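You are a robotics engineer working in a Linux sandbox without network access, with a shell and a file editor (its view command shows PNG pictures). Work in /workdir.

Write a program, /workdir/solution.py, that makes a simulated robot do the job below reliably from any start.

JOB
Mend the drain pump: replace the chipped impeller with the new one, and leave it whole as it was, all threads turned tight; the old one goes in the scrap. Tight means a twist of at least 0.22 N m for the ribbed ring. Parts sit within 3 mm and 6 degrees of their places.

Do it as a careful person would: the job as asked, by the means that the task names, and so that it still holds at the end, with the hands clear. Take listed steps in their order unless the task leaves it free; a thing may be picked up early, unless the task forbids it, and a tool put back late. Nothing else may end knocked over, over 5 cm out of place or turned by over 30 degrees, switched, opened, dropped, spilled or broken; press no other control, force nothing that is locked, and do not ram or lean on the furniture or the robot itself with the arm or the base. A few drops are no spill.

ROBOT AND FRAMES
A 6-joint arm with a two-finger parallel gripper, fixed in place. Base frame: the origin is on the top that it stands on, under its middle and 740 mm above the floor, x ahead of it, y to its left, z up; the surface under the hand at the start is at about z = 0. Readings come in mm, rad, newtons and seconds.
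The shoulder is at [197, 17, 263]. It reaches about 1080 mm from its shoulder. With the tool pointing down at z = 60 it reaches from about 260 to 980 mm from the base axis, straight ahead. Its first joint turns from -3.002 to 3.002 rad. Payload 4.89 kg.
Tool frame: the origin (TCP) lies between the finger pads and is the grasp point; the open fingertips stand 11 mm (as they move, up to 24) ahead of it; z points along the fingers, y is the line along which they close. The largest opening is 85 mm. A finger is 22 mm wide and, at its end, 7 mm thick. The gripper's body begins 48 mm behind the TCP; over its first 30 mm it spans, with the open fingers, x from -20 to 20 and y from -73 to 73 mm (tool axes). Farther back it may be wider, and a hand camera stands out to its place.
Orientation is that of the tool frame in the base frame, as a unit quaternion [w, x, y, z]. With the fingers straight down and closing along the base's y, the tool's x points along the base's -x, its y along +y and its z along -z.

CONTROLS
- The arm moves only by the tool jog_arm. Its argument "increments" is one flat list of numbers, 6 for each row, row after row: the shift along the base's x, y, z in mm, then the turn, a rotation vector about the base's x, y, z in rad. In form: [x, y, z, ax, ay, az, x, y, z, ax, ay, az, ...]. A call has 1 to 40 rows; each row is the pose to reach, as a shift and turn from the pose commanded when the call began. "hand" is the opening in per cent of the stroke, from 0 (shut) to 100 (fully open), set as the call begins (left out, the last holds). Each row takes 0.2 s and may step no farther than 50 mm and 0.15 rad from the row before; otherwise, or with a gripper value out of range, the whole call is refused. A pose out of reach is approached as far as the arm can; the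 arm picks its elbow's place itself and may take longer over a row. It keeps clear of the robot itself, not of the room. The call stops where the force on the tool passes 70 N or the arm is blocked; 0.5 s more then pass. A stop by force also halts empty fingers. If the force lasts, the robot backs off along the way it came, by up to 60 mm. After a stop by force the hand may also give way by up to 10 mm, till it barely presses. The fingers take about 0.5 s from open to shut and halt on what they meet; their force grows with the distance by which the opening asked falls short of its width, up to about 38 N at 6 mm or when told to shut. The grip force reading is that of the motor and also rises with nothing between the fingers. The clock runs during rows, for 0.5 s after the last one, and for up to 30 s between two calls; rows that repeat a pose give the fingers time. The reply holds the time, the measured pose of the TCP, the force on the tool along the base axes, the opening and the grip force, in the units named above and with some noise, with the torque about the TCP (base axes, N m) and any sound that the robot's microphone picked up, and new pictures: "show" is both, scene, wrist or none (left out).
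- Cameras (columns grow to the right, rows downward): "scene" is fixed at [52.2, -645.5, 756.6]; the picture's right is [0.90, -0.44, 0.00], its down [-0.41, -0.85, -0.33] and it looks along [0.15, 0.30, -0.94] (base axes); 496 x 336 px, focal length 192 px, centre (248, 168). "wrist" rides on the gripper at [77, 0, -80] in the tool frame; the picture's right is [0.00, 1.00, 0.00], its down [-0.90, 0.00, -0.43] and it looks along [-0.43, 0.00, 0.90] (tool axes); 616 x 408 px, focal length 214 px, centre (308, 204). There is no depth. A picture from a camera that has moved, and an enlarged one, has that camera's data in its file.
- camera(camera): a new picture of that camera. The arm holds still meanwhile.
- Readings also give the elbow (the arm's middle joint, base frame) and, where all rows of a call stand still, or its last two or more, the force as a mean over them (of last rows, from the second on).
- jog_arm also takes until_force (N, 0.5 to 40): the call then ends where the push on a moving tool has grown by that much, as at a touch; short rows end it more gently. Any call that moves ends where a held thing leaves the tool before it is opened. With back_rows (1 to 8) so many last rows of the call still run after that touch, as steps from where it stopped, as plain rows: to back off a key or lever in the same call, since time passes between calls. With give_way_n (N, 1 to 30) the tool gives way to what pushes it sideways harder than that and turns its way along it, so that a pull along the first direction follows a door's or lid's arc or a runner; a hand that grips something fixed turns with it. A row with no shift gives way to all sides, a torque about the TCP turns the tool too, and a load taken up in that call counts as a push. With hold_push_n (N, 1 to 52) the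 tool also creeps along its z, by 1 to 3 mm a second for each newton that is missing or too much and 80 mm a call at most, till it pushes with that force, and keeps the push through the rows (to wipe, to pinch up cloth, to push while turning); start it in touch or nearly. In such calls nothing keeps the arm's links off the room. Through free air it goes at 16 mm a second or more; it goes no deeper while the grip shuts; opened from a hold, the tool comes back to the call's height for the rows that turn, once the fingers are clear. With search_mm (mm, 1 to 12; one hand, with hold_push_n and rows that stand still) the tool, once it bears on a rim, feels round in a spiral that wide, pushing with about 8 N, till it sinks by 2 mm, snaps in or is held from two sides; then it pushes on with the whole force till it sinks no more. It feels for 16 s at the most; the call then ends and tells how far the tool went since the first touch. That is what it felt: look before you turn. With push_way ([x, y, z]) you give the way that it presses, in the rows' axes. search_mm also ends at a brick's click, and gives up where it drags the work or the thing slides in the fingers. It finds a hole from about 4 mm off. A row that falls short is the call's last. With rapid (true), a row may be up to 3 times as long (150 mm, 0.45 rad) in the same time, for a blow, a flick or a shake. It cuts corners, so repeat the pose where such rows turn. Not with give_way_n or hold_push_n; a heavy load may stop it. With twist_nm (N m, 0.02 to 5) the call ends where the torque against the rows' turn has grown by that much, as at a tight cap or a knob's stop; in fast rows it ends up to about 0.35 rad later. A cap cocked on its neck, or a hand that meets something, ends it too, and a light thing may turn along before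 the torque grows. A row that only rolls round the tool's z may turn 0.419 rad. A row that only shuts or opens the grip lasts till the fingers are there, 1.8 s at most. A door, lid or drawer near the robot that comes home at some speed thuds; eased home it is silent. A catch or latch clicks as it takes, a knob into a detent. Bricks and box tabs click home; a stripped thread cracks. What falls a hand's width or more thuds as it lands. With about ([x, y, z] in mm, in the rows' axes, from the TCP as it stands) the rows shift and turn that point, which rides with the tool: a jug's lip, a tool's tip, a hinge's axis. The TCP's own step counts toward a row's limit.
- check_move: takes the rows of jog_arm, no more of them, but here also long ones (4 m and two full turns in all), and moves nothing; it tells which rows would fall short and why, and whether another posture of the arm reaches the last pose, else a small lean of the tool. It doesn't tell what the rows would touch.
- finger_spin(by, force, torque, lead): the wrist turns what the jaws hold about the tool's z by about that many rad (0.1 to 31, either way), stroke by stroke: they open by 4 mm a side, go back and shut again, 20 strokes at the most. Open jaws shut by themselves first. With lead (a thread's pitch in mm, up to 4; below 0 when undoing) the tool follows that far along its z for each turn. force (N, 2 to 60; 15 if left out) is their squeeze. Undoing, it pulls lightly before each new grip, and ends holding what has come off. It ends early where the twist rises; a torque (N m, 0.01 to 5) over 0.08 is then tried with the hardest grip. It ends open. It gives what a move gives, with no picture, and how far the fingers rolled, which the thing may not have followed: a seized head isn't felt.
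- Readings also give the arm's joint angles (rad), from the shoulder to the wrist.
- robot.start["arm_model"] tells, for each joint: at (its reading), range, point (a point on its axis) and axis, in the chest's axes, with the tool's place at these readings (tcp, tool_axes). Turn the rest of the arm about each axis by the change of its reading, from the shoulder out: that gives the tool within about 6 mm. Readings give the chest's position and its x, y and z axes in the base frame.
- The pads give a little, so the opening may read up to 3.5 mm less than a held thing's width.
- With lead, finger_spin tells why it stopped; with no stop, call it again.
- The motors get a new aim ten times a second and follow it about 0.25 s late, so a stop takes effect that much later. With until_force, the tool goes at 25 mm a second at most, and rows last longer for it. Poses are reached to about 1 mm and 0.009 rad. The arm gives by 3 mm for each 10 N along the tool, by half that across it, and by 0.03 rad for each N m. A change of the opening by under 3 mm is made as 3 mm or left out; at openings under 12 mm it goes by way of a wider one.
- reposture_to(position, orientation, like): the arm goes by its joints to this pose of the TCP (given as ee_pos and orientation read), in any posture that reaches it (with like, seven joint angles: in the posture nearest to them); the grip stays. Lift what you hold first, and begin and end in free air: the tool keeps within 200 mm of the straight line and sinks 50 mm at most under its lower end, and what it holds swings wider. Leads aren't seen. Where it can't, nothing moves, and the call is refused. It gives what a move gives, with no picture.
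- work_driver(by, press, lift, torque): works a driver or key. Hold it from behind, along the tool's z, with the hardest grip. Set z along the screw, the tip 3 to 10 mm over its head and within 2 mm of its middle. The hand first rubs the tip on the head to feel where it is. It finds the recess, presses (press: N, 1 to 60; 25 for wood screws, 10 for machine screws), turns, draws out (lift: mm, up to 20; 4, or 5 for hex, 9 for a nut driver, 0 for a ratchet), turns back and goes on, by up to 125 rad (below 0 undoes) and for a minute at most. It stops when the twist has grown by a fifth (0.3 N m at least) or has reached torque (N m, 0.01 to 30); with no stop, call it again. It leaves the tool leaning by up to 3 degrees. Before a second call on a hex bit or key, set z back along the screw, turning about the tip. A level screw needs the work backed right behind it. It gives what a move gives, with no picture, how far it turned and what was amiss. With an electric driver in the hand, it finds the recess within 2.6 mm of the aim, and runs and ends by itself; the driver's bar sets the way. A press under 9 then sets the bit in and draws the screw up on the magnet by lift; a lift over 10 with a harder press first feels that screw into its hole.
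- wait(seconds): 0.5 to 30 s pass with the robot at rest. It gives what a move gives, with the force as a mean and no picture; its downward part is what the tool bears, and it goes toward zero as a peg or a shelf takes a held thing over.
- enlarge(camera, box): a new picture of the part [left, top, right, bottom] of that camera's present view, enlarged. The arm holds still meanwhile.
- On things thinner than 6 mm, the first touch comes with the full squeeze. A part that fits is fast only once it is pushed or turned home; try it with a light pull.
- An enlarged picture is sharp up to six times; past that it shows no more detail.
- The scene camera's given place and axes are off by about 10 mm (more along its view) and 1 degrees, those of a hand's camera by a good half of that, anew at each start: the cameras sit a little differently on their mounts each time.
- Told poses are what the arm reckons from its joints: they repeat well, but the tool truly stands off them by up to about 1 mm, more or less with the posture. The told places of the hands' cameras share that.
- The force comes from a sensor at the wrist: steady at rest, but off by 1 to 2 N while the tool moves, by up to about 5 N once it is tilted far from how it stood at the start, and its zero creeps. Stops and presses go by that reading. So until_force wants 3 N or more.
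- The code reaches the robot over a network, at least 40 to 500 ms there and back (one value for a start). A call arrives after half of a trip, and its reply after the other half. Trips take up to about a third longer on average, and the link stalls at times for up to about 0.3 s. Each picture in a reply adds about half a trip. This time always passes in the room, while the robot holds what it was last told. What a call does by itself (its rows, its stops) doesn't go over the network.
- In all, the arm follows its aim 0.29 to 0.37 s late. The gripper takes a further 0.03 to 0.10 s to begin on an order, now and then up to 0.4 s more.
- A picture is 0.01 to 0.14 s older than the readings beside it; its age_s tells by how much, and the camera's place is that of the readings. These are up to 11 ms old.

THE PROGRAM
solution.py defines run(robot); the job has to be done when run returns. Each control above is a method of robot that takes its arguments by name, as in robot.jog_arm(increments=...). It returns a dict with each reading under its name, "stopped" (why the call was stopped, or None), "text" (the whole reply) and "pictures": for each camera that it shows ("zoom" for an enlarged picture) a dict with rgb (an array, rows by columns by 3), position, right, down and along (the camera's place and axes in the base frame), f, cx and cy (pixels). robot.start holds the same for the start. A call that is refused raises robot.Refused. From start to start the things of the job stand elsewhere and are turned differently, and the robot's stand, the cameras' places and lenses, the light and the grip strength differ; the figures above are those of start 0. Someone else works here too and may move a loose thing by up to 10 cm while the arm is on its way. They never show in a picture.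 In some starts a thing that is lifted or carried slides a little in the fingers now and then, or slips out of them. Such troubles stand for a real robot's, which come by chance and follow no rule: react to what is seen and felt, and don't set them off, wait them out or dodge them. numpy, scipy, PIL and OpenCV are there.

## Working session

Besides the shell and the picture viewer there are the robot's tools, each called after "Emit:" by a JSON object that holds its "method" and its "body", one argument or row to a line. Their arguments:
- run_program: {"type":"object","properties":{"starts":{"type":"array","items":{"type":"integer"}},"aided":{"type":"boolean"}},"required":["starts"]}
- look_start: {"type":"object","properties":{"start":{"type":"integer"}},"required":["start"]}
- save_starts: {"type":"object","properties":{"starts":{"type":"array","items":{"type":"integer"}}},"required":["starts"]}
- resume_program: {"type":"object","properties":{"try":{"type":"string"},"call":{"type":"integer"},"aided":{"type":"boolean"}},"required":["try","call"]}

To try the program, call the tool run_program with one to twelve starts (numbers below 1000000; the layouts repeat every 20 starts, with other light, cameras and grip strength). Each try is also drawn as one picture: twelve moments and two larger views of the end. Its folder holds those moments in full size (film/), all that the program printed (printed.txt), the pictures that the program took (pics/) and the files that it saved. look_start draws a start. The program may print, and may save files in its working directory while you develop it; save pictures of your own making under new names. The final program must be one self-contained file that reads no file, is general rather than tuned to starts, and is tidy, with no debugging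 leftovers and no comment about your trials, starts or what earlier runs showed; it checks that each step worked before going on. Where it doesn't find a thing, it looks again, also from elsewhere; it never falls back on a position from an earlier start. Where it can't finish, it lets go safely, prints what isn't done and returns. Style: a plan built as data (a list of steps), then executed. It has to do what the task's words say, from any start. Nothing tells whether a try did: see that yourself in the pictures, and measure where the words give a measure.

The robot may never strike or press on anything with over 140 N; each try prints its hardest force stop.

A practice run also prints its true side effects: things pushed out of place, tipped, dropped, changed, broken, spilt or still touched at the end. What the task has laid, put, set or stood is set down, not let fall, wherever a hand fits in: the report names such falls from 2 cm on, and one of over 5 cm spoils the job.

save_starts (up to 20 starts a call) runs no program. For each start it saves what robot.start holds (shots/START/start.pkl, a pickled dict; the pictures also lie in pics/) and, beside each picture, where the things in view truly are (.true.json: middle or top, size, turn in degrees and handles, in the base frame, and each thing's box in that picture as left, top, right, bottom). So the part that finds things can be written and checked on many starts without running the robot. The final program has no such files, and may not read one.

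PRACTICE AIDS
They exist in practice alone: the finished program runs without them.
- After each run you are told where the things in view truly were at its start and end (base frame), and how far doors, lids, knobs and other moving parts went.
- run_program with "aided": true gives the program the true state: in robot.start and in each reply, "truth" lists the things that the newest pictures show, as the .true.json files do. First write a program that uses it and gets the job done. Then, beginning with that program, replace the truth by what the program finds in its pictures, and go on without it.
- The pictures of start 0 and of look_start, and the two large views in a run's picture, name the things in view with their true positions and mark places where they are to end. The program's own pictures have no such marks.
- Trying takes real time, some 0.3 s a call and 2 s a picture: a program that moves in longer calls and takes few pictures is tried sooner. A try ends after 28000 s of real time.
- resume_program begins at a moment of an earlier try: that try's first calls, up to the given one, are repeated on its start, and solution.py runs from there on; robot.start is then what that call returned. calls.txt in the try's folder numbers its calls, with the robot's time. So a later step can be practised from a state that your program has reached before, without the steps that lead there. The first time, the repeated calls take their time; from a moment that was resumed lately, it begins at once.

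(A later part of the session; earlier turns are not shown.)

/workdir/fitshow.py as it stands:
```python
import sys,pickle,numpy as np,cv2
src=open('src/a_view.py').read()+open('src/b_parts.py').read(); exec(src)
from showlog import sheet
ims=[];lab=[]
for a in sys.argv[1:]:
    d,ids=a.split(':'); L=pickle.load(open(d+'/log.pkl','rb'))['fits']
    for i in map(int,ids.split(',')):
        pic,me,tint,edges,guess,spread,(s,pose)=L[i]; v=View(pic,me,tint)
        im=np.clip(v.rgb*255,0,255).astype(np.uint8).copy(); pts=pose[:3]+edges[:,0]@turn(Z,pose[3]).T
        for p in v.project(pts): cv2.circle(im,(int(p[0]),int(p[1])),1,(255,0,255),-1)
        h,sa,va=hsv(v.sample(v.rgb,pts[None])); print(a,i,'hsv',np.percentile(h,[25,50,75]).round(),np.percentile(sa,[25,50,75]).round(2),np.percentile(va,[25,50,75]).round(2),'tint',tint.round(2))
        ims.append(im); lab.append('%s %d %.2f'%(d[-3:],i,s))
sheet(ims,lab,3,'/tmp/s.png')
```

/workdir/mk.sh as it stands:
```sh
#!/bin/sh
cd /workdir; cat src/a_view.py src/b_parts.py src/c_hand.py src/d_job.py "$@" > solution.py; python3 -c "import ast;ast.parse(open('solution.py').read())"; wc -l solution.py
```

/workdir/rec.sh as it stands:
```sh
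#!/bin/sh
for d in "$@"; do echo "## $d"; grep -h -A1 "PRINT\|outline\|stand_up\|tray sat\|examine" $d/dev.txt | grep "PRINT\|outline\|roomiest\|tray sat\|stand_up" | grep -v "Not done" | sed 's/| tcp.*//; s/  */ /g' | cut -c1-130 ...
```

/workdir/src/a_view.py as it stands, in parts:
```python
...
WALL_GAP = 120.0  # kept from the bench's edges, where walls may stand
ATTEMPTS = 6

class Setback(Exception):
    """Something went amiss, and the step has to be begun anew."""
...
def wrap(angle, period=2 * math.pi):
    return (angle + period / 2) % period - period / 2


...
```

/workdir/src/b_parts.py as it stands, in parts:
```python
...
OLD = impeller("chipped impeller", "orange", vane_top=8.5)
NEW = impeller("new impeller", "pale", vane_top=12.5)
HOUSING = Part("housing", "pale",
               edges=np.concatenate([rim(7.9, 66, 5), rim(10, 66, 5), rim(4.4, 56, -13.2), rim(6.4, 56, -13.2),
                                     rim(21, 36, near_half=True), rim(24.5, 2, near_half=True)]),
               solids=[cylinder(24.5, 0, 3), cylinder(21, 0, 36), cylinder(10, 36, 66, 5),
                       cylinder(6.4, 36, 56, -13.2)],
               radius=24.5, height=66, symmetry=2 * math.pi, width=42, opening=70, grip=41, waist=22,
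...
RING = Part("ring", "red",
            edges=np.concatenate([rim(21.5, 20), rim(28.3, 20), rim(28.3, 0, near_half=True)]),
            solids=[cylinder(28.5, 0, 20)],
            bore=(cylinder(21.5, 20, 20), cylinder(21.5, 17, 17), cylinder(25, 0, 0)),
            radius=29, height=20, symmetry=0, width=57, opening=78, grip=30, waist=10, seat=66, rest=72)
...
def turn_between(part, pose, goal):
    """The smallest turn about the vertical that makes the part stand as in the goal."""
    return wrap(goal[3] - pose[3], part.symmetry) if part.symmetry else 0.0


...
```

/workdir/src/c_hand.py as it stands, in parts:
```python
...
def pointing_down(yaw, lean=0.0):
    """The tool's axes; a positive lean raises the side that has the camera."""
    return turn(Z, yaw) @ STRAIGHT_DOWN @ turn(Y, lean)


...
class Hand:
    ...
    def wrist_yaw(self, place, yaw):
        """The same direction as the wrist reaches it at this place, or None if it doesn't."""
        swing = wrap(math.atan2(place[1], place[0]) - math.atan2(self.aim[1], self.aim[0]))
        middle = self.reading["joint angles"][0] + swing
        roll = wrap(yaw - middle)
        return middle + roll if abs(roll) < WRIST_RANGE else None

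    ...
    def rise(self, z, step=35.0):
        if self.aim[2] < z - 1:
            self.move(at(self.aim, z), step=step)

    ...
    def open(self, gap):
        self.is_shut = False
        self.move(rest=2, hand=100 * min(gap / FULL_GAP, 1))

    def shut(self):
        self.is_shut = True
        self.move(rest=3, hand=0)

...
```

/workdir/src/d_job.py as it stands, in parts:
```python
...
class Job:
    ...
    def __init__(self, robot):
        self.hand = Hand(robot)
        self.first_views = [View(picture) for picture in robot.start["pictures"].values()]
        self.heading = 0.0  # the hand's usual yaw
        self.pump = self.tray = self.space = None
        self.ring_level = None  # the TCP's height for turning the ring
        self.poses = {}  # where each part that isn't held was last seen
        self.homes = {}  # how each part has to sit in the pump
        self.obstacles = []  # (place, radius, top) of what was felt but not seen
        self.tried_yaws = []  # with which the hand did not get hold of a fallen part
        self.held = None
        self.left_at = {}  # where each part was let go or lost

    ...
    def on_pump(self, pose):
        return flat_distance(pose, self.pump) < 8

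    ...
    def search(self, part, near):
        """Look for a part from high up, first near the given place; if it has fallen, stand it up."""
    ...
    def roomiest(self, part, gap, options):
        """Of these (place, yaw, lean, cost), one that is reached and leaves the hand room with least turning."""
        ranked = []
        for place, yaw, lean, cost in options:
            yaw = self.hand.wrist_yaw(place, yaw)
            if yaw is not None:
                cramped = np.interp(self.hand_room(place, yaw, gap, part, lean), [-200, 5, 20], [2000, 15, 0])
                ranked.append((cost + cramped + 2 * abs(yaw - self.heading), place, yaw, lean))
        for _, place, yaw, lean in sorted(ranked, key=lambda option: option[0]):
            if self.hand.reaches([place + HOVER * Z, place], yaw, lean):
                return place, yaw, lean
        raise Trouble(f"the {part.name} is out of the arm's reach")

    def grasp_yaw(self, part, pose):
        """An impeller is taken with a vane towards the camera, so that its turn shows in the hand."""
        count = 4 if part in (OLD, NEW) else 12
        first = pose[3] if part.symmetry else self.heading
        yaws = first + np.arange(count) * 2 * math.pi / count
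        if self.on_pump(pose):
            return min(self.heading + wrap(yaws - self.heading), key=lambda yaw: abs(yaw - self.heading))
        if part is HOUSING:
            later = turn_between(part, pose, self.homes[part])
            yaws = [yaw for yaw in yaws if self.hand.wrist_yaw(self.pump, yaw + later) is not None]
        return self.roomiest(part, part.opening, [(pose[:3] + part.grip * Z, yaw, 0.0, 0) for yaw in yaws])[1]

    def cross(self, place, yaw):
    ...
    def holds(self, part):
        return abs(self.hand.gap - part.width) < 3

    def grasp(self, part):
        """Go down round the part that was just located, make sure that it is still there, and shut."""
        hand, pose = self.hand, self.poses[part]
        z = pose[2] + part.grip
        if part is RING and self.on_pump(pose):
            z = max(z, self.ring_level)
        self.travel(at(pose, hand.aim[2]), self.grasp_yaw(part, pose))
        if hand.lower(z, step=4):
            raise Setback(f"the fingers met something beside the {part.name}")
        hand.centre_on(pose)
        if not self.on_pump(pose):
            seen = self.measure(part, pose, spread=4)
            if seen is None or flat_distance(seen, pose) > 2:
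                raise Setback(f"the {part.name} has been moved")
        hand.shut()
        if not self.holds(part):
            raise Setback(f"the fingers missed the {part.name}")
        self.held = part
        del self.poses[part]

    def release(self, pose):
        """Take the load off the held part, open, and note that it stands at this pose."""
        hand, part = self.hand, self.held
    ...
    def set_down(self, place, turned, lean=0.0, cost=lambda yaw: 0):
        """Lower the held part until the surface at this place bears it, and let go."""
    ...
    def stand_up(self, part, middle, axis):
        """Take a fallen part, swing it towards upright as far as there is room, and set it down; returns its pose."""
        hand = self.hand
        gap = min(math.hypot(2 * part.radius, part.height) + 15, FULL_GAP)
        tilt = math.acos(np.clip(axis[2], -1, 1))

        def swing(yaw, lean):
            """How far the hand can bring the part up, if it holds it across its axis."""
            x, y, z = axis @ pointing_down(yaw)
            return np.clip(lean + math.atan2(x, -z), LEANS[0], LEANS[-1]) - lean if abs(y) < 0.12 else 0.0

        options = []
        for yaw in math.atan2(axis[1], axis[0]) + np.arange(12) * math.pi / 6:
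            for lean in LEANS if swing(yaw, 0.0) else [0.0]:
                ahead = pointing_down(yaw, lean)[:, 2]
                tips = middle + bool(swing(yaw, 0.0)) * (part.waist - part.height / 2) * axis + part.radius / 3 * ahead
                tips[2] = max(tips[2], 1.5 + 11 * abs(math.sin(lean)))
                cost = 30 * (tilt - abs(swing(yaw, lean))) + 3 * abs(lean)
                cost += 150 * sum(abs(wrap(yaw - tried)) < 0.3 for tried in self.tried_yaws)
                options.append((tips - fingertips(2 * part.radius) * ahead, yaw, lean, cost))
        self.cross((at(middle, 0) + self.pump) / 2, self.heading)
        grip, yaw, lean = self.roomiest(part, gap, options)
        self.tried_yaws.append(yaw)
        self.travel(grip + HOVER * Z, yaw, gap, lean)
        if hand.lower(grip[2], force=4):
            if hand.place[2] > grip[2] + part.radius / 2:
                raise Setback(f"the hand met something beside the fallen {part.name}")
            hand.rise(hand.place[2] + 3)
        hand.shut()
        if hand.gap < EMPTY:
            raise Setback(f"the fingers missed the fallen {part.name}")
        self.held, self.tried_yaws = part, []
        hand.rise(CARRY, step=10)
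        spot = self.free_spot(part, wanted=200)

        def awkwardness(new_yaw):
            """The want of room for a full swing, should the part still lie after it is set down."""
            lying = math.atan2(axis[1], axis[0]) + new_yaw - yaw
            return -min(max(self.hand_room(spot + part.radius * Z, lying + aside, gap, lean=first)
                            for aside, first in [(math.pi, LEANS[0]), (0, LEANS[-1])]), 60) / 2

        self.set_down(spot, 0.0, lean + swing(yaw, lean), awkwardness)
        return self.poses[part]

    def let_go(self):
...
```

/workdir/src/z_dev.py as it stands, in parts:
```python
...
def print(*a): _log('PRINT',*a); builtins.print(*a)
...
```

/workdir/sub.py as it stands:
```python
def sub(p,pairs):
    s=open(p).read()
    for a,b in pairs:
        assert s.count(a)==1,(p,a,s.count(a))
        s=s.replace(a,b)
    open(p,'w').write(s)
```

Emit:
{"method": "run_program", "body": {
  "starts": [161,168,169,170,171,172]
}}

```text
start 161: the program ran to its end; ended at 913 s after 421 calls; force stops 0; side effects: none; picture: runs/049_start161/film.png
truly, at the start (base frame, mm): new impeller middle [198.0, -656.0, 12.0], turned 72.0 degrees; pump housing middle [305.0, -550.0, 111.0], turned -90.0 degrees; ribbed ring middle [305.0, -550.0, 76.0], turned -90.0 degrees; scrap top [353.0, -783.0, 4.0], turned -91.0 degrees; drain pump leaflet middle [580.0, -674.0, 133.0], turned -103.0 degrees
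truly, at the end (base frame, mm): pump housing middle [306.0, -550.0, 111.0], turned -92.0 degrees; ribbed ring middle [305.0, -550.0, 76.0], turned -137.0 degrees; chipped impeller middle [353.0, -781.0, 16.0], turned -169.0 degrees; scrap top [353.0, -783.0, 4.0], turned -91.0 degrees; drain pump leaflet middle [580.0, -674.0, 133.0], turned -103.0 degrees; scrap tray middle [353.0, -783.0, 13.0], turned -91.0 degrees
Setback: DROP ring at [185.0, -430.0, 90.0]
Setback: DROP chipped impeller at [305.0, -550.0, 128.0]
Setback: DROP new impeller at [199.0, -656.0, 160.0]
Setback: DROP housing at [306.0, -550.0, 164.0]
Setback: DROP ring at [200.0, -496.0, 189.0]
The pump is mended.

start 168: the program ran to its end; ended at 1017 s after 502 calls; force stops 0; side effects: none; picture: runs/049_start168/film.png
truly, at the start (base frame, mm): new impeller middle [238.0, -632.0, 12.0], turned -29.0 degrees; pump housing middle [305.0, -500.0, 111.0], turned -90.0 degrees; ribbed ring middle [305.0, -500.0, 76.0], turned -90.0 degrees; scrap top [311.0, -762.0, 4.0], turned -98.0 degrees
truly, at the end (base frame, mm): pump housing middle [305.0, -499.0, 111.0], turned -90.0 degrees; ribbed ring middle [305.0, -500.0, 76.0], turned 110.0 degrees; chipped impeller middle [311.0, -761.0, 16.0], turned -149.0 degrees; scrap top [311.0, -762.0, 4.0], turned -98.0 degrees; drain pump leaflet middle [575.0, -602.0, 133.0], turned -110.0 degrees; scrap tray middle [311.0, -762.0, 13.0], turned -98.0 degrees
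Setback: DROP ring at [394.0, -349.0, 190.0]
Setback: DROP chipped impeller at [305.0, -500.0, 126.0]
Setback: DROP housing at [304.0, -500.0, 164.0]
Setback: DROP ring at [483.0, -208.0, 156.0]
Setback: the ring has been moved
The pump is mended.

start 169: the program ran to its end; ended at 529 s after 284 calls; force stops 0; side effects: none; picture: runs/049_start169/film.png
truly, at the start (base frame, mm): new impeller middle [278.0, -713.0, 12.0], turned -153.0 degrees; pump housing middle [255.0, -550.0, 111.0], turned -90.0 degrees; ribbed ring middle [255.0, -550.0, 76.0], turned -90.0 degrees; scrap top [263.0, -884.0, 4.0], turned -94.0 degrees
truly, at the end (base frame, mm): new impeller middle [296.0, -714.0, 12.0], turned -129.0 degrees; pump housing middle [255.0, -550.0, 111.0], turned -90.0 degrees; ribbed ring middle [44.0, -664.0, 10.0], turned -159.0 degrees; scrap top [263.0, -884.0, 4.0], turned -94.0 degrees
Setback: DROP ring at [209.0, -595.0, 190.0]
Could not unscrew the ring and put it aside: the ring does not come to stand
Not done: unscrew the ring and put it aside; lift the housing off and put it aside; move the chipped impeller from the pump to the scrap; make sure that the shaft is bare; push the new impeller on; put the housing back; put the ring back; turn the ring tight; take the hand away

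start 170: the program ran to its end; ended at 705 s after 353 calls; force stops 0; side effects: none; picture: runs/049_start170/film.png
truly, at the start (base frame, mm): new impeller middle [157.0, -589.0, 12.0], turned -3.0 degrees; pump housing middle [305.0, -450.0, 111.0], turned -90.0 degrees; ribbed ring middle [305.0, -450.0, 76.0], turned -90.0 degrees; scrap top [236.0, -790.0, 4.0], turned -83.0 degrees; scrap tray middle [236.0, -790.0, 13.0], turned -83.0 degrees
truly, at the end (base frame, mm): pump housing middle [305.0, -450.0, 111.0], turned -91.0 degrees; ribbed ring middle [305.0, -450.0, 76.0], turned -148.0 degrees; chipped impeller middle [237.0, -790.0, 16.0], turned -180.0 degrees; scrap top [236.0, -790.0, 4.0], turned -83.0 degrees; drain pump leaflet middle [564.0, -441.0, 133.0], turned -80.0 degrees
Setback: DROP chipped impeller at [305.0, -450.0, 127.0]
Setback: DROP new impeller at [232.0, -519.0, 161.0]
Setback: DROP housing at [306.0, -450.0, 154.0]
Setback: DROP ring at [365.0, -631.0, 188.0]
The pump is mended.

start 171: the program ran to its end; ended at 452 s after 257 calls; force stops 0; side effects: none; picture: runs/049_start171/film.png
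truly, at the start (base frame, mm): new impeller middle [426.0, -552.0, 12.0], turned 150.0 degrees; pump housing middle [305.0, -500.0, 111.0], turned -90.0 degrees; ribbed ring middle [305.0, -500.0, 76.0], turned -90.0 degrees; scrap top [362.0, -854.0, 4.0], turned -68.0 degrees
truly, at the end (base frame, mm): new impeller middle [303.0, -500.0, 109.0], turned 179.0 degrees; pump housing middle [333.0, -319.0, 33.0], turned -88.0 degrees; ribbed ring middle [184.0, -620.0, 10.0], turned -148.0 degrees; chipped impeller middle [363.0, -855.0, 16.0], turned -149.0 degrees; scrap top [362.0, -854.0, 4.0], turned -68.0 degrees; drain pump leaflet middle [594.0, -531.0, 133.0], turned -85.0 degrees
Setback: DROP housing at [325.0, -379.0, 159.0]
Setback: DROP chipped impeller at [306.0, -500.0, 128.0]
Setback: DROP new impeller at [304.0, -500.0, 152.0]
Setback: the fingers missed the new impeller
Setback: the fingers missed the new impeller
Setback: the fingers missed the new impeller
Setback: the fingers missed the new impeller
Setback: the fingers missed the new impeller
Could not push the new impeller on: 6 attempts failed
Not done: push the new impeller on; put the housing back; put the ring back; turn the ring tight; take the hand away

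start 172: the program ran to its end; ended at 650 s after 359 calls; force stops 0; side effects: none; picture: runs/049_start172/film.png
truly, at the start (base frame, mm): new impeller middle [205.0, -536.0, 12.0], turned -145.0 degrees; pump housing middle [305.0, -550.0, 111.0], turned -90.0 degrees; ribbed ring middle [305.0, -550.0, 76.0], turned -90.0 degrees; scrap top [261.0, -769.0, 4.0], turned -26.0 degrees; drain pump leaflet middle [660.0, -578.0, 133.0], turned -89.0 degrees
truly, at the end (base frame, mm): pump housing middle [306.0, -550.0, 111.0], turned -91.0 degrees; ribbed ring middle [305.0, -550.0, 76.0], turned 92.0 degrees; chipped impeller middle [261.0, -769.0, 16.0], turned -120.0 degrees; scrap top [261.0, -769.0, 4.0], turned -26.0 degrees; scrap tray middle [261.0, -769.0, 13.0], turned -26.0 degrees; drain pump leaflet middle [660.0, -578.0, 133.0], turned -89.0 degrees
Setback: DROP ring at [305.0, -550.0, 176.0]
Setback: DROP chipped impeller at [306.0, -550.0, 125.0]
Setback: DROP new impeller at [204.0, -535.0, 160.0]
Setback: DROP ring at [426.0, -429.0, 188.0]
The pump is mended.
```

```bash
cd /workdir && ./rec.sh runs/049_start169 | grep -v "set_down" | cut -c1-110; awk '/DROP new/{p=1} p' runs/049_start171/dev.txt | cut -c1-165 | grep -v "let_go\|take (" | head -14; python3 fitshow.py runs/049_start171:$(grep "match.*new imp" runs/049_start171/dev.txt | tail -6 | awk '{print $3}' | sed -n '1p;3p;6p' | paste -sd,)
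```

```text
## runs/049_start169
 167 PRINT Setback: DROP ring at [209.0, -595.0, 190.0]
 196 outline 0 ring overlap 0.85 [263.01, -746.47, 16.17] tilt 167 towards 42
 202 roomiest ([263.01, -746.47, 24.45],-1.89,0.00) room 19
 231 stand_up (ring,[263.01, -746.47, 16.17],[0.17, 0.15, -0.97]) -> [43.78, -659.18, 0.0, -1.57] 
 250 outline 1 ring overlap 0.81 [28.58, -624.52, 9.84] tilt 180 towards -136
 255 roomiest ([30.13, -630.67, 21.46],-1.32,0.87) room 48
 285 stand_up (ring,[28.58, -624.52, 9.84],[-0.0, -0.0, -1.0]) -> [37.84, -667.08, 0.0, -3.67] 
 308 outline 2 ring overlap 0.92 [49.81, -648.12, 27.11] tilt 88 towards -31
 313 roomiest ([53.34, -650.27, 34.28],-3.69,-0.52) room 74
 349 stand_up (ring,[49.81, -648.12, 27.11],[0.85, -0.52, 0.04]) -> [43.32, -660.82, 0.0, -1.57] 
 367 outline 3 ring overlap 0.82 [42.73, -667.08, 9.4] tilt 180 towards -29
 373 roomiest ([44.76, -663.47, 22.54],-2.08,-0.52) room 54
 400 stand_up (ring,[42.73, -667.08, 9.4],[0.01, -0.0, -1.0]) -> [40.75, -676.44, 0.0, -2.1] 
 420 outline 4 ring overlap 0.80 [40.85, -673.84, 9.74] tilt 179 towards -156
 425 roomiest ([40.16, -680.15, 21.46],-1.68,0.87) room 50
 456 stand_up (ring,[40.85, -673.84, 9.74],[-0.02, -0.01, -1.0]) -> [38.41, -666.49, 0.0, -3.66] 
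 478 outline 5 ring overlap 0.92 [39.42, -667.03, 26.73] tilt 88 towards -29
 483 roomiest ([43.04, -669.04, 33.9],-3.65,-0.52) room 70
 519 stand_up (ring,[39.42, -667.03, 26.73],[0.87, -0.48, 0.04]) -> [44.29, -659.73, 0.0, -1.57] 
 526 PRINT Could not unscrew the ring and put it aside: the ring does not come to stand
 379 PRINT Setback: DROP new impeller at [304.0, -500.0, 152.0]
 383     match 14 new impeller score 0.46 colour 1.00 [308.01, -500.37, 84.9, -0.04] 
 383  search (new impeller,[303.9, -500.4, 201.7])  -> [308.01, -500.37, 84.9, -0.04]
 385    match 15 new impeller score 0.48 colour 1.00 [308.06, -500.5, 85.72, -0.04] 
 385 locate (new impeller)  -> [308.06, -500.5, 85.72, -0.04]
 392  grasp (new impeller) RAISES Setback('the fingers missed the new impeller')
 392 PRINT Setback: the fingers missed the new impeller
 397    match 16 new impeller score 0.47 colour 1.00 [308.42, -500.74, 84.98, -0.05] 
 397 locate (new impeller)  -> [308.42, -500.74, 84.98, -0.05]
 407  grasp (new impeller) RAISES Setback('the fingers missed the new impeller')
 407 PRINT Setback: the fingers missed the new impeller
 413    match 17 new impeller score 0.47 colour 1.00 [308.06, -500.61, 86.59, -0.04] 
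 413 locate (new impeller)  -> [308.06, -500.61, 86.59, -0.04]
 423  grasp (new impeller) RAISES Setback('the fingers missed the new impeller')
runs/049_start171:14,16,19 14 hsv [ 85.  92. 125.] [0.09 0.11 0.13] [0.58 0.71 0.78] tint [0.73 0.79 0.82]
runs/049_start171:14,16,19 16 hsv [83. 90. 99.] [0.1  0.11 0.13] [0.52 0.64 0.72] tint [0.73 0.79 0.82]
runs/049_start171:14,16,19 19 hsv [84. 90. 99.] [0.1  0.11 0.13] [0.55 0.66 0.76] tint [0.73 0.79 0.82]
```

View /tmp/s.png

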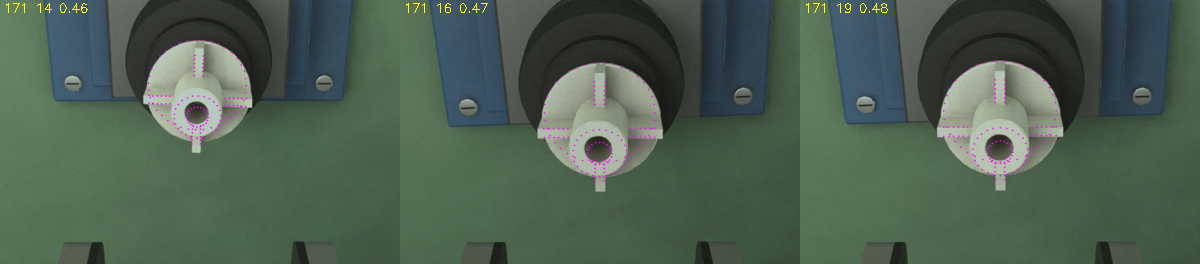

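```bash
cd /workdir && cat > /tmp/ax.py <<'E'
import glob,re
exec(open('/workdir/src/a_view.py').read()+open('/workdir/src/b_parts.py').read()+open('/workdir/src/c_hand.py').read(),globals())
for f in sorted(glob.glob('runs/0[34]*/dev.txt')):
    pred=None; rm=[]
    for l in open(f):
        m=re.search(r'roomiest \(\[.*?\],(\S+?),(\S+?)\) room',l)
        if m: rm.append((float(m[1]),float(m[2])))
        m=re.search(r'stand_up \(ring,\[.*?\],(\[.*?\])\)\s+-> \[.*?, (\S+)\] \|',l)
        if m:
            ax=np.array(eval(m[1]))
            if pred is not None and abs(pred[2])<0.6 and abs(ax[2])<0.6: print(f[5:18],'pred',np.round(pred,2),'seen',ax,'dot %.2f'%(pred@ax))
            pred=pointing_down(float(m[2]),last)@pointing_down(*rm[0]).T@ax if rm else None; rm=[]
        m=re.search(r'set_down \(\[.*?\],0.00,(\S+?),<f',l)
        if m: last=float(m[1])
        if 'examine' in l: rm=[]
E
python3 /tmp/ax.py
```

```text
040_start128/ pred [-0.99 -0.01 -0.17] seen [-1.   -0.   -0.03] dot 0.99
041_start139/ pred [-0.5  -0.85 -0.16] seen [-0.51 -0.86 -0.01] dot 0.99
049_start168/ pred [-0.49 -0.86 -0.16] seen [-0.5  -0.87 -0.01] dot 0.99
049_start169/ pred [-0.85  0.5  -0.18] seen [ 0.85 -0.52  0.04] dot -0.99
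049_start169/ pred [-0.85  0.5  -0.17] seen [ 0.87 -0.48  0.04] dot -0.99
```

```bash
cd /workdir && python3 - <<'E'
from sub import sub
sub('src/a_view.py',[("ATTEMPTS = 6","ATTEMPTS = 8")])
sub('src/d_job.py',[
('''        self.held = None
        self.left_at''','''        self.left_axis = Z  # with which a fallen part was last set down
        self.held = None
        self.left_at'''),
('''        tilt = math.acos(np.clip(axis[2], -1, 1))
''','''        if part is RING and abs(axis[2]) < 0.5 and axis @ self.left_axis < -0.7:
            axis = -axis  # on edge, its two faces look much alike
        tilt = math.acos(np.clip(axis[2], -1, 1))
'''),
('''        self.set_down(spot, 0.0, lean + swing(yaw, lean), awkwardness)
''','''        self.set_down(spot, 0.0, lean + swing(yaw, lean), awkwardness)
        self.left_axis = hand.axes @ pointing_down(yaw, lean).T @ axis
'''),
('''        hand.shut()
        if not self.holds(part):
            raise Setback(f"the fingers missed the {part.name}")
''','''        hand.shut()
        if hand.gap > 2 * part.width:  # on the vanes of an impeller that perches on the shaft's tip
            hand.open(hand.gap + 10)
            hand.rise(z + part.rest - part.seat)
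            hand.shut()
        if not self.holds(part):
            raise Setback(f"the fingers missed the {part.name}")
'''),
])
E
./mk.sh src/y_drop.py src/z_dev.py; awk 'length>120{print FILENAME": "FNR": "length}' src/[a-d]_*.py; grep "grasp (new" runs/049_start171/dev.txt | cut -c1-150 | head -3
```

```text
1459 solution.py
 369  grasp (new impeller)  -> None | tcp [425.8, -552.1, 38.0] yaw -0.52 gap 13.9 Fz 0.5 Tz 0.0
 392  grasp (new impeller) RAISES Setback('the fingers missed the new impeller')
 407  grasp (new impeller) RAISES Setback('the fingers missed the new impeller')
```

Emit:
{"method": "run_program", "body": {
  "starts": [169,171,173,174,175,176]
}}

```text
start 169: the program ran to its end; ended at 563 s after 283 calls; force stops 0; side effects: none; picture: runs/050_start169/film.png
truly, at the start (base frame, mm): new impeller middle [278.0, -713.0, 12.0], turned -153.0 degrees; pump housing middle [255.0, -550.0, 111.0], turned -90.0 degrees; ribbed ring middle [255.0, -550.0, 76.0], turned -90.0 degrees; scrap top [263.0, -884.0, 4.0], turned -94.0 degrees
truly, at the end (base frame, mm): new impeller middle [284.0, -797.0, 12.0], turned 150.0 degrees; ribbed ring middle [134.0, -670.0, 10.0], turned 94.0 degrees; chipped impeller middle [263.0, -885.0, 16.0], turned -119.0 degrees; scrap top [263.0, -886.0, 4.0], turned -94.0 degrees; scrap tray middle [263.0, -886.0, 13.0], turned -94.0 degrees; drain pump leaflet middle [538.0, -668.0, 133.0], turned -104.0 degrees
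Setback: DROP ring at [255.0, -550.0, 184.0]
Setback: the ring does not come off its thread
Setback: DROP housing at [343.0, -400.0, 160.0]
Setback: DROP chipped impeller at [254.0, -550.0, 125.0]
Setback: DROP new impeller at [254.0, -550.0, 161.0]
Setback: the fingers met something beside the new impeller
Setback: the fingers met something beside the new impeller
Setback: the fingers met something beside the new impeller
Setback: the fingers met something beside the new impeller
Setback: the fingers met something beside the new impeller
Setback: the fingers met something beside the new impeller
Setback: the fingers met something beside the new impeller
Could not push the new impeller on: 8 attempts failed
Not done: push the new impeller on; put the housing back; put the ring back; turn the ring tight; take the hand away

start 171: the program ran to its end; ended at 1162 s after 697 calls; force stops 0; side effects: none; picture: runs/050_start171/film.png
truly, at the start (base frame, mm): new impeller middle [426.0, -552.0, 12.0], turned 150.0 degrees; pump housing middle [305.0, -500.0, 111.0], turned -90.0 degrees; ribbed ring middle [305.0, -500.0, 76.0], turned -90.0 degrees; scrap top [362.0, -854.0, 4.0], turned -68.0 degrees
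truly, at the end (base frame, mm): pump housing middle [305.0, -500.0, 111.0], turned -89.0 degrees; ribbed ring middle [305.0, -500.0, 76.0], turned 150.0 degrees; chipped impeller middle [363.0, -855.0, 16.0], turned -149.0 degrees; scrap top [362.0, -854.0, 4.0], turned -68.0 degrees; drain pump leaflet middle [594.0, -531.0, 133.0], turned -85.0 degrees
Setback: DROP housing at [324.0, -380.0, 159.0]
Setback: stopped in row 11: the held thing left the tool; the commanded pose is now the measured one
Setback: stopped in row 5: the held thing left the tool; the commanded pose is now the measured one
Setback: DROP chipped impeller at [304.0, -500.0, 129.0]
Setback: DROP new impeller at [304.0, -500.0, 281.0]
Setback: DROP housing at [339.0, -311.0, 164.0]
Setback: DROP ring at [256.0, -549.0, 188.0]
The pump is mended.

start 173: the program ran to its end; ended at 751 s after 439 calls; force stops 0; side effects: none; picture: runs/050_start173/film.png
truly, at the start (base frame, mm): new impeller middle [392.0, -487.0, 12.0], turned 10.0 degrees; pump housing middle [305.0, -500.0, 111.0], turned -90.0 degrees; ribbed ring middle [305.0, -500.0, 76.0], turned -90.0 degrees; scrap top [204.0, -740.0, 4.0], turned -130.0 degrees
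truly, at the end (base frame, mm): pump housing middle [304.0, -500.0, 111.0], turned -89.0 degrees; ribbed ring middle [305.0, -500.0, 76.0], turned -154.0 degrees; chipped impeller middle [205.0, -739.0, 16.0], turned -59.0 degrees; scrap top [204.0, -740.0, 4.0], turned -130.0 degrees; drain pump leaflet middle [643.0, -562.0, 133.0], turned -93.0 degrees; scrap tray middle [204.0, -740.0, 13.0], turned -130.0 degrees
Setback: DROP housing at [395.0, -650.0, 160.0]
Setback: DROP chipped impeller at [305.0, -500.0, 128.0]
Setback: stopped in row 6: the held thing left the tool; the commanded pose is now the measured one
Setback: DROP housing at [306.0, -500.0, 165.0]
Setback: the housing has been moved
Setback: stopped in row 3: the held thing left the tool; the commanded pose is now the measured one
The pump is mended.

start 174: the program ran to its end; ended at 629 s after 339 calls; force stops 0; side effects: none; picture: runs/050_start174/film.png
truly, at the start (base frame, mm): new impeller middle [287.0, -562.0, 12.0], turned -59.0 degrees; pump housing middle [255.0, -450.0, 111.0], turned -90.0 degrees; ribbed ring middle [255.0, -450.0, 76.0], turned -90.0 degrees; scrap top [196.0, -718.0, 4.0], turned -51.0 degrees
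truly, at the end (base frame, mm): pump housing middle [255.0, -450.0, 111.0], turned -91.0 degrees; ribbed ring middle [255.0, -450.0, 76.0], turned -89.0 degrees; chipped impeller middle [195.0, -717.0, 16.0], turned -120.0 degrees; scrap top [196.0, -718.0, 4.0], turned -51.0 degrees; drain pump leaflet middle [487.0, -543.0, 133.0], turned -105.0 degrees; scrap tray middle [196.0, -718.0, 13.0], turned -51.0 degrees
Setback: DROP ring at [164.0, -516.0, 189.0]
Setback: DROP chipped impeller at [255.0, -450.0, 129.0]
Setback: the chipped impeller does not show in the tray
Setback: DROP ring at [254.0, -449.0, 179.0]
The pump is mended.

start 175: the program ran to its end; ended at 770 s after 411 calls; force stops 0; side effects: none; picture: runs/050_start175/film.png
truly, at the start (base frame, mm): new impeller middle [143.0, -657.0, 12.0], turned 141.0 degrees; pump housing middle [255.0, -600.0, 111.0], turned -90.0 degrees; ribbed ring middle [255.0, -600.0, 76.0], turned -90.0 degrees; scrap top [104.0, -826.0, 4.0], turned -146.0 degrees; drain pump leaflet middle [475.0, -578.0, 133.0], turned -106.0 degrees
truly, at the end (base frame, mm): pump housing middle [255.0, -600.0, 111.0], turned -90.0 degrees; ribbed ring middle [255.0, -600.0, 76.0], turned -86.0 degrees; chipped impeller middle [104.0, -828.0, 16.0], turned -62.0 degrees; scrap top [104.0, -826.0, 4.0], turned -146.0 degrees; drain pump leaflet middle [475.0, -579.0, 133.0], turned -106.0 degrees; scrap tray middle [104.0, -826.0, 13.0], turned -146.0 degrees
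Setback: DROP ring at [177.0, -469.0, 190.0]
Setback: DROP chipped impeller at [256.0, -600.0, 128.0]
Setback: DROP new impeller at [256.0, -599.0, 120.0]
Setback: DROP housing at [256.0, -600.0, 165.0]
Setback: DROP ring at [255.0, -601.0, 179.0]
The pump is mended.

start 176: the program ran to its end; ended at 767 s after 393 calls; force stops 0; side effects: none; picture: runs/050_start176/film.png
truly, at the start (base frame, mm): new impeller middle [103.0, -763.0, 12.0], turned -179.0 degrees; pump housing middle [205.0, -600.0, 111.0], turned -90.0 degrees; ribbed ring middle [205.0, -600.0, 76.0], turned -90.0 degrees; scrap top [246.0, -842.0, 4.0], turned -114.0 degrees
truly, at the end (base frame, mm): pump housing middle [205.0, -600.0, 111.0], turned -90.0 degrees; ribbed ring middle [205.0, -600.0, 76.0], turned 89.0 degrees; chipped impeller middle [246.0, -842.0, 16.0], turned -30.0 degrees; scrap top [246.0, -842.0, 4.0], turned -114.0 degrees; drain pump leaflet middle [493.0, -706.0, 133.0], turned -98.0 degrees; scrap tray middle [246.0, -842.0, 13.0], turned -114.0 degrees
Setback: DROP ring at [204.0, -600.0, 184.0]
Setback: DROP chipped impeller at [204.0, -600.0, 125.0]
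Setback: DROP new impeller at [186.0, -627.0, 161.0]
Setback: DROP housing at [24.0, -660.0, 165.0]
The pump is mended.
```

```bash
cd /workdir && python3 - <<'E'
from sub import sub
sub('src/d_job.py',[
("self.tried_yaws = []  # with which the hand did not get hold of a fallen part","self.tried_yaws = []  # with which the hand did not get hold of a part"),
('''                ranked.append((cost + cramped + 2 * abs(yaw - self.heading), place, yaw, lean))
''','''                failures = sum(abs(wrap(yaw - tried)) < 0.3 for tried in self.tried_yaws)
                ranked.append((cost + cramped + 150 * failures + 2 * abs(yaw - self.heading), place, yaw, lean))
'''),
('''                cost += 150 * sum(abs(wrap(yaw - tried)) < 0.3 for tried in self.tried_yaws)
''',''),
('''        """An impeller is taken with a vane towards the camera, so that its turn shows in the hand."""
        count = 4 if part in (OLD, NEW) else 12
        first = pose[3] if part.symmetry else self.heading
        yaws = first + np.arange(count) * 2 * math.pi / count
        if self.on_pump(pose):
            return min(self.heading + wrap(yaws - self.heading), key=lambda yaw: abs(yaw - self.heading))
        if part is HOUSING:
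            later = turn_between(part, pose, self.homes[part])
            yaws = [yaw for yaw in yaws if self.hand.wrist_yaw(self.pump, yaw + later) is not None]
        return self.roomiest(part, part.opening, [(pose[:3] + part.grip * Z, yaw, 0.0, 0) for yaw in yaws])[1]
''','''        """An impeller is best taken with a vane towards the camera, so that its turn shows in the hand."""
        yaws = (pose[3] if part.symmetry else self.heading) + np.arange(12) * math.pi / 6
        handy = yaws[::3] if part in (OLD, NEW) else yaws
        if self.on_pump(pose):
            return min(self.heading + wrap(handy - self.heading), key=lambda yaw: abs(yaw - self.heading))
        if part is HOUSING:
            later = turn_between(part, pose, self.homes[part])
            yaws = [yaw for yaw in yaws if self.hand.wrist_yaw(self.pump, yaw + later) is not None]
        options = [(pose[:3] + part.grip * Z, yaw, 0.0, 0 if yaw in handy else 120) for yaw in yaws]
        return self.roomiest(part, part.opening, options)[1]
'''),
('''            raise Setback(f"the fingers met something beside the {part.name}")
''','''            self.tried_yaws += [hand.yaw, hand.yaw + math.pi]
            raise Setback(f"the fingers met something beside the {part.name}")
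'''),
('''        self.held = part
        del self.poses[part]
''','''        self.held, self.tried_yaws = part, []
        del self.poses[part]
'''),
])
E
./mk.sh src/y_drop.py src/z_dev.py; awk 'length>120{print FILENAME": "FNR": "length}' src/[a-d]_*.py; grep -B3 -A8 "does not show in the tray" runs/050_start174/dev.txt | cut -c1-150 | head -24
```

```text
1460 solution.py
 347  find_tray ([195.83, -716.99, 0.0])  -> [196.55, -716.82, 0.0]
 347    tray sat 0.50 inside 12216 [27, 71, 104, 104, 104]
 347 is_scrapped ()  -> False
 347 PRINT Setback: the chipped impeller does not show in the tray
 347 let_go ()  -> None
 348  find_tray ([196.55, -716.82, 0.0])  -> [196.0, -717.0, 0.0]
 348    tray sat 0.50 inside 12284 [20, 72, 105, 105, 105]
 348 is_scrapped ()  -> False
 352    match 12 chipped impeller score 0.60 colour 0.99 [194.4, -716.3, 4.0, -0.53] 
 352 locate (chipped impeller)  -> [194.4, -716.3, 4.0, -0.53]
 352 ===== check_shaft ()
 352 ===== fit (new impeller)
```

Emit:
{"method": "run_program", "body": {
  "starts": [169,177,178,179]
}}

```text
start 169: the program ran to its end; ended at 768 s after 413 calls; force stops 0; side effects: none; picture: runs/051_start169/film.png
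truly, at the start (base frame, mm): new impeller middle [278.0, -713.0, 12.0], turned -153.0 degrees; pump housing middle [255.0, -550.0, 111.0], turned -90.0 degrees; ribbed ring middle [255.0, -550.0, 76.0], turned -90.0 degrees; scrap top [263.0, -884.0, 4.0], turned -94.0 degrees
truly, at the end (base frame, mm): pump housing middle [255.0, -550.0, 111.0], turned -90.0 degrees; ribbed ring middle [255.0, -550.0, 76.0], turned -98.0 degrees; chipped impeller middle [263.0, -884.0, 16.0], turned -119.0 degrees; scrap top [263.0, -884.0, 4.0], turned -94.0 degrees; drain pump leaflet middle [538.0, -668.0, 133.0], turned -104.0 degrees
Setback: DROP ring at [209.0, -595.0, 190.0]
Setback: DROP housing at [343.0, -400.0, 160.0]
Setback: DROP chipped impeller at [255.0, -551.0, 125.0]
Setback: DROP new impeller at [253.0, -550.0, 161.0]
Setback: DROP housing at [356.0, -402.0, 164.0]
The pump is mended.

start 177: the program ran to its end; ended at 637 s after 342 calls; force stops 0; side effects: none; picture: runs/051_start177/film.png
truly, at the start (base frame, mm): new impeller middle [109.0, -587.0, 12.0], turned 133.0 degrees; pump housing middle [255.0, -500.0, 111.0], turned -90.0 degrees; ribbed ring middle [255.0, -500.0, 76.0], turned -90.0 degrees; scrap top [306.0, -844.0, 4.0], turned -99.0 degrees
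truly, at the end (base frame, mm): pump housing middle [255.0, -500.0, 111.0], turned -91.0 degrees; ribbed ring middle [255.0, -500.0, 76.0], turned -149.0 degrees; chipped impeller middle [307.0, -843.0, 16.0], turned -179.0 degrees; scrap top [306.0, -844.0, 4.0], turned -99.0 degrees; drain pump leaflet middle [487.0, -482.0, 133.0], turned -73.0 degrees
Setback: DROP ring at [315.0, -649.0, 90.0]
Setback: DROP chipped impeller at [255.0, -500.0, 128.0]
Setback: DROP new impeller at [255.0, -501.0, 121.0]
Setback: DROP ring at [314.0, -643.0, 156.0]
Setback: the ring has been moved
The pump is mended.

start 178: the program ran to its end; ended at 632 s after 362 calls; force stops 0; side effects: none; picture: runs/051_start178/film.png
truly, at the start (base frame, mm): new impeller middle [128.0, -577.0, 12.0], turned -105.0 degrees; pump housing middle [255.0, -500.0, 111.0], turned -90.0 degrees; ribbed ring middle [255.0, -500.0, 76.0], turned -90.0 degrees; scrap top [246.0, -741.0, 4.0], turned 125.0 degrees; drain pump leaflet middle [522.0, -412.0, 133.0], turned -85.0 degrees
truly, at the end (base frame, mm): pump housing middle [255.0, -501.0, 111.0], turned -90.0 degrees; ribbed ring middle [255.0, -500.0, 76.0], turned 90.0 degrees; chipped impeller middle [246.0, -741.0, 16.0], turned -140.0 degrees; scrap top [246.0, -741.0, 4.0], turned 125.0 degrees; drain pump leaflet middle [522.0, -412.0, 133.0], turned -85.0 degrees; scrap tray middle [246.0, -741.0, 13.0], turned 125.0 degrees
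Setback: DROP ring at [255.0, -500.0, 176.0]
Setback: DROP chipped impeller at [255.0, -500.0, 128.0]
Setback: the new impeller has been moved
Setback: DROP new impeller at [254.0, -501.0, 120.0]
Setback: DROP housing at [255.0, -500.0, 164.0]
The pump is mended.

start 179: the program ran to its end; ended at 613 s after 375 calls; force stops 0; side effects: none; picture: runs/051_start179/film.png
truly, at the start (base frame, mm): new impeller middle [292.0, -641.0, 12.0], turned 18.0 degrees; pump housing middle [205.0, -500.0, 111.0], turned -90.0 degrees; ribbed ring middle [205.0, -500.0, 76.0], turned -90.0 degrees; scrap top [150.0, -706.0, 4.0], turned 84.0 degrees
truly, at the end (base frame, mm): pump housing middle [205.0, -500.0, 111.0], turned -89.0 degrees; ribbed ring middle [205.0, -500.0, 76.0], turned -150.0 degrees; chipped impeller middle [150.0, -706.0, 16.0], turned -163.0 degrees; scrap top [150.0, -706.0, 4.0], turned 84.0 degrees; scrap tray middle [150.0, -706.0, 13.0], turned 84.0 degrees; drain pump leaflet middle [515.0, -612.0, 133.0], turned -105.0 degrees
Setback: DROP ring at [325.0, -381.0, 91.0]
Setback: DROP chipped impeller at [204.0, -500.0, 126.0]
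Setback: DROP housing at [71.0, -584.0, 167.0]
The pump is mended.
```

```bash
cd /workdir && ls runs | tail -4 && grep -c "_S\[" solution.py; rm -rf bak/src_v6; cp -r src bak/src_v6; ./mk.sh && echo "harness/trace lines left: $(grep -c '_S\[\|_log(\|pickle\|dev.txt\|truth' solution.py)"; awk 'length>120{print FNR": "length}' solution.py; python3 - <<'E'
import ast,re
s=open('/workdir/solution.py').read(); t=ast.parse(s)
names=[n.name for n in ast.walk(t) if isinstance(n,(ast.FunctionDef,ast.ClassDef))]+[x.id for n in t.body if isinstance(n,ast.Assign) for tt in n.targets for x in ast.walk(tt) if isinstance(x,ast.Name)]
print('unused:',[n for n in set(names) if len(re.findall(r'\b'+n+r'\b',s))<2])
exec(compile(s,'solution','exec'),{'__name__':'__main__'}); print('loads')
E
grep -n "print(" solution.py; grep -o "  # .*\|^# .*" solution.py | cut -c1-110; md5sum solution.py
```

```text
051_start169
051_start177
051_start178
051_start179
11
1363 solution.py
harness/trace lines left: 0
unused: ['run']
loads
1347:            print(f"Setback: {setback}")
1359:            print(f"Could not {step.words}: {trouble}")
1363:    print("Not done: " + "; ".join(step.words for step in undone) if undone else "The pump is mended.")
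# The pump, measured from its axis and from the bench.
  # radius and top of the body, and of the neck with an impeller
  # N on the impeller
  # N m on the ring: half as much again as the job asks for
  # over the grip: the hand looks at a part from there
  # a held part clears the loose ones at this height of the TCP
  # the hand clears the pump at this height
  # the hand clears everything on the bench at this height
  # from the base
  # kept from the bench's edges, where walls may stand
# ---------------------------------------------------------------- pictures
  # nothing floats
# ---------------------------------------------------------------- the parts
# A pose is (x, y, z, yaw) of the middle of a part's underside. An edge is a list of
# (point, tangent, side) in the part's frame; it shows only to a camera on that side.
  # the corners of each convex piece
  # the turn after which it looks the same; 0 if it is round
  # between the shut fingers
  # of the fingers that go round it
  # the TCP's height over its underside
  # the point of its axis by which it is taken when it has fallen over
  # its underside's height in the finished pump
  # the height to which it sinks on the pump under a light push
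  # the circles that narrow the hole through it
  # shows only if the ring lies upside down
# ---------------------------------------------------------------- the hand
  # shut fingers hold nothing below this gap
  # the inner joints: elbow up, wrist over the tool
  # that keep the hand and its camera off the bench
  # the wrist has to go the long way round
# ---------------------------------------------------------------- the job
  # the hand's usual yaw
  # the TCP's height for turning the ring
  # where each part that isn't held was last seen
  # how each part has to sit in the pump
  # (place, radius, top) of what was felt but not seen
  # with which the hand did not get hold of a part
  # with which a fallen part was last set down
  # where each part was let go or lost
  # Looking
  # Keeping clear of things
  # Taking and putting
  # on the vanes of an impeller that perches on the shaft's tip
  # on edge, its two faces look much alike
  # The steps
  # for the steps that follow
3437b246cd66513dc6811e94df281a0f  solution.py
```

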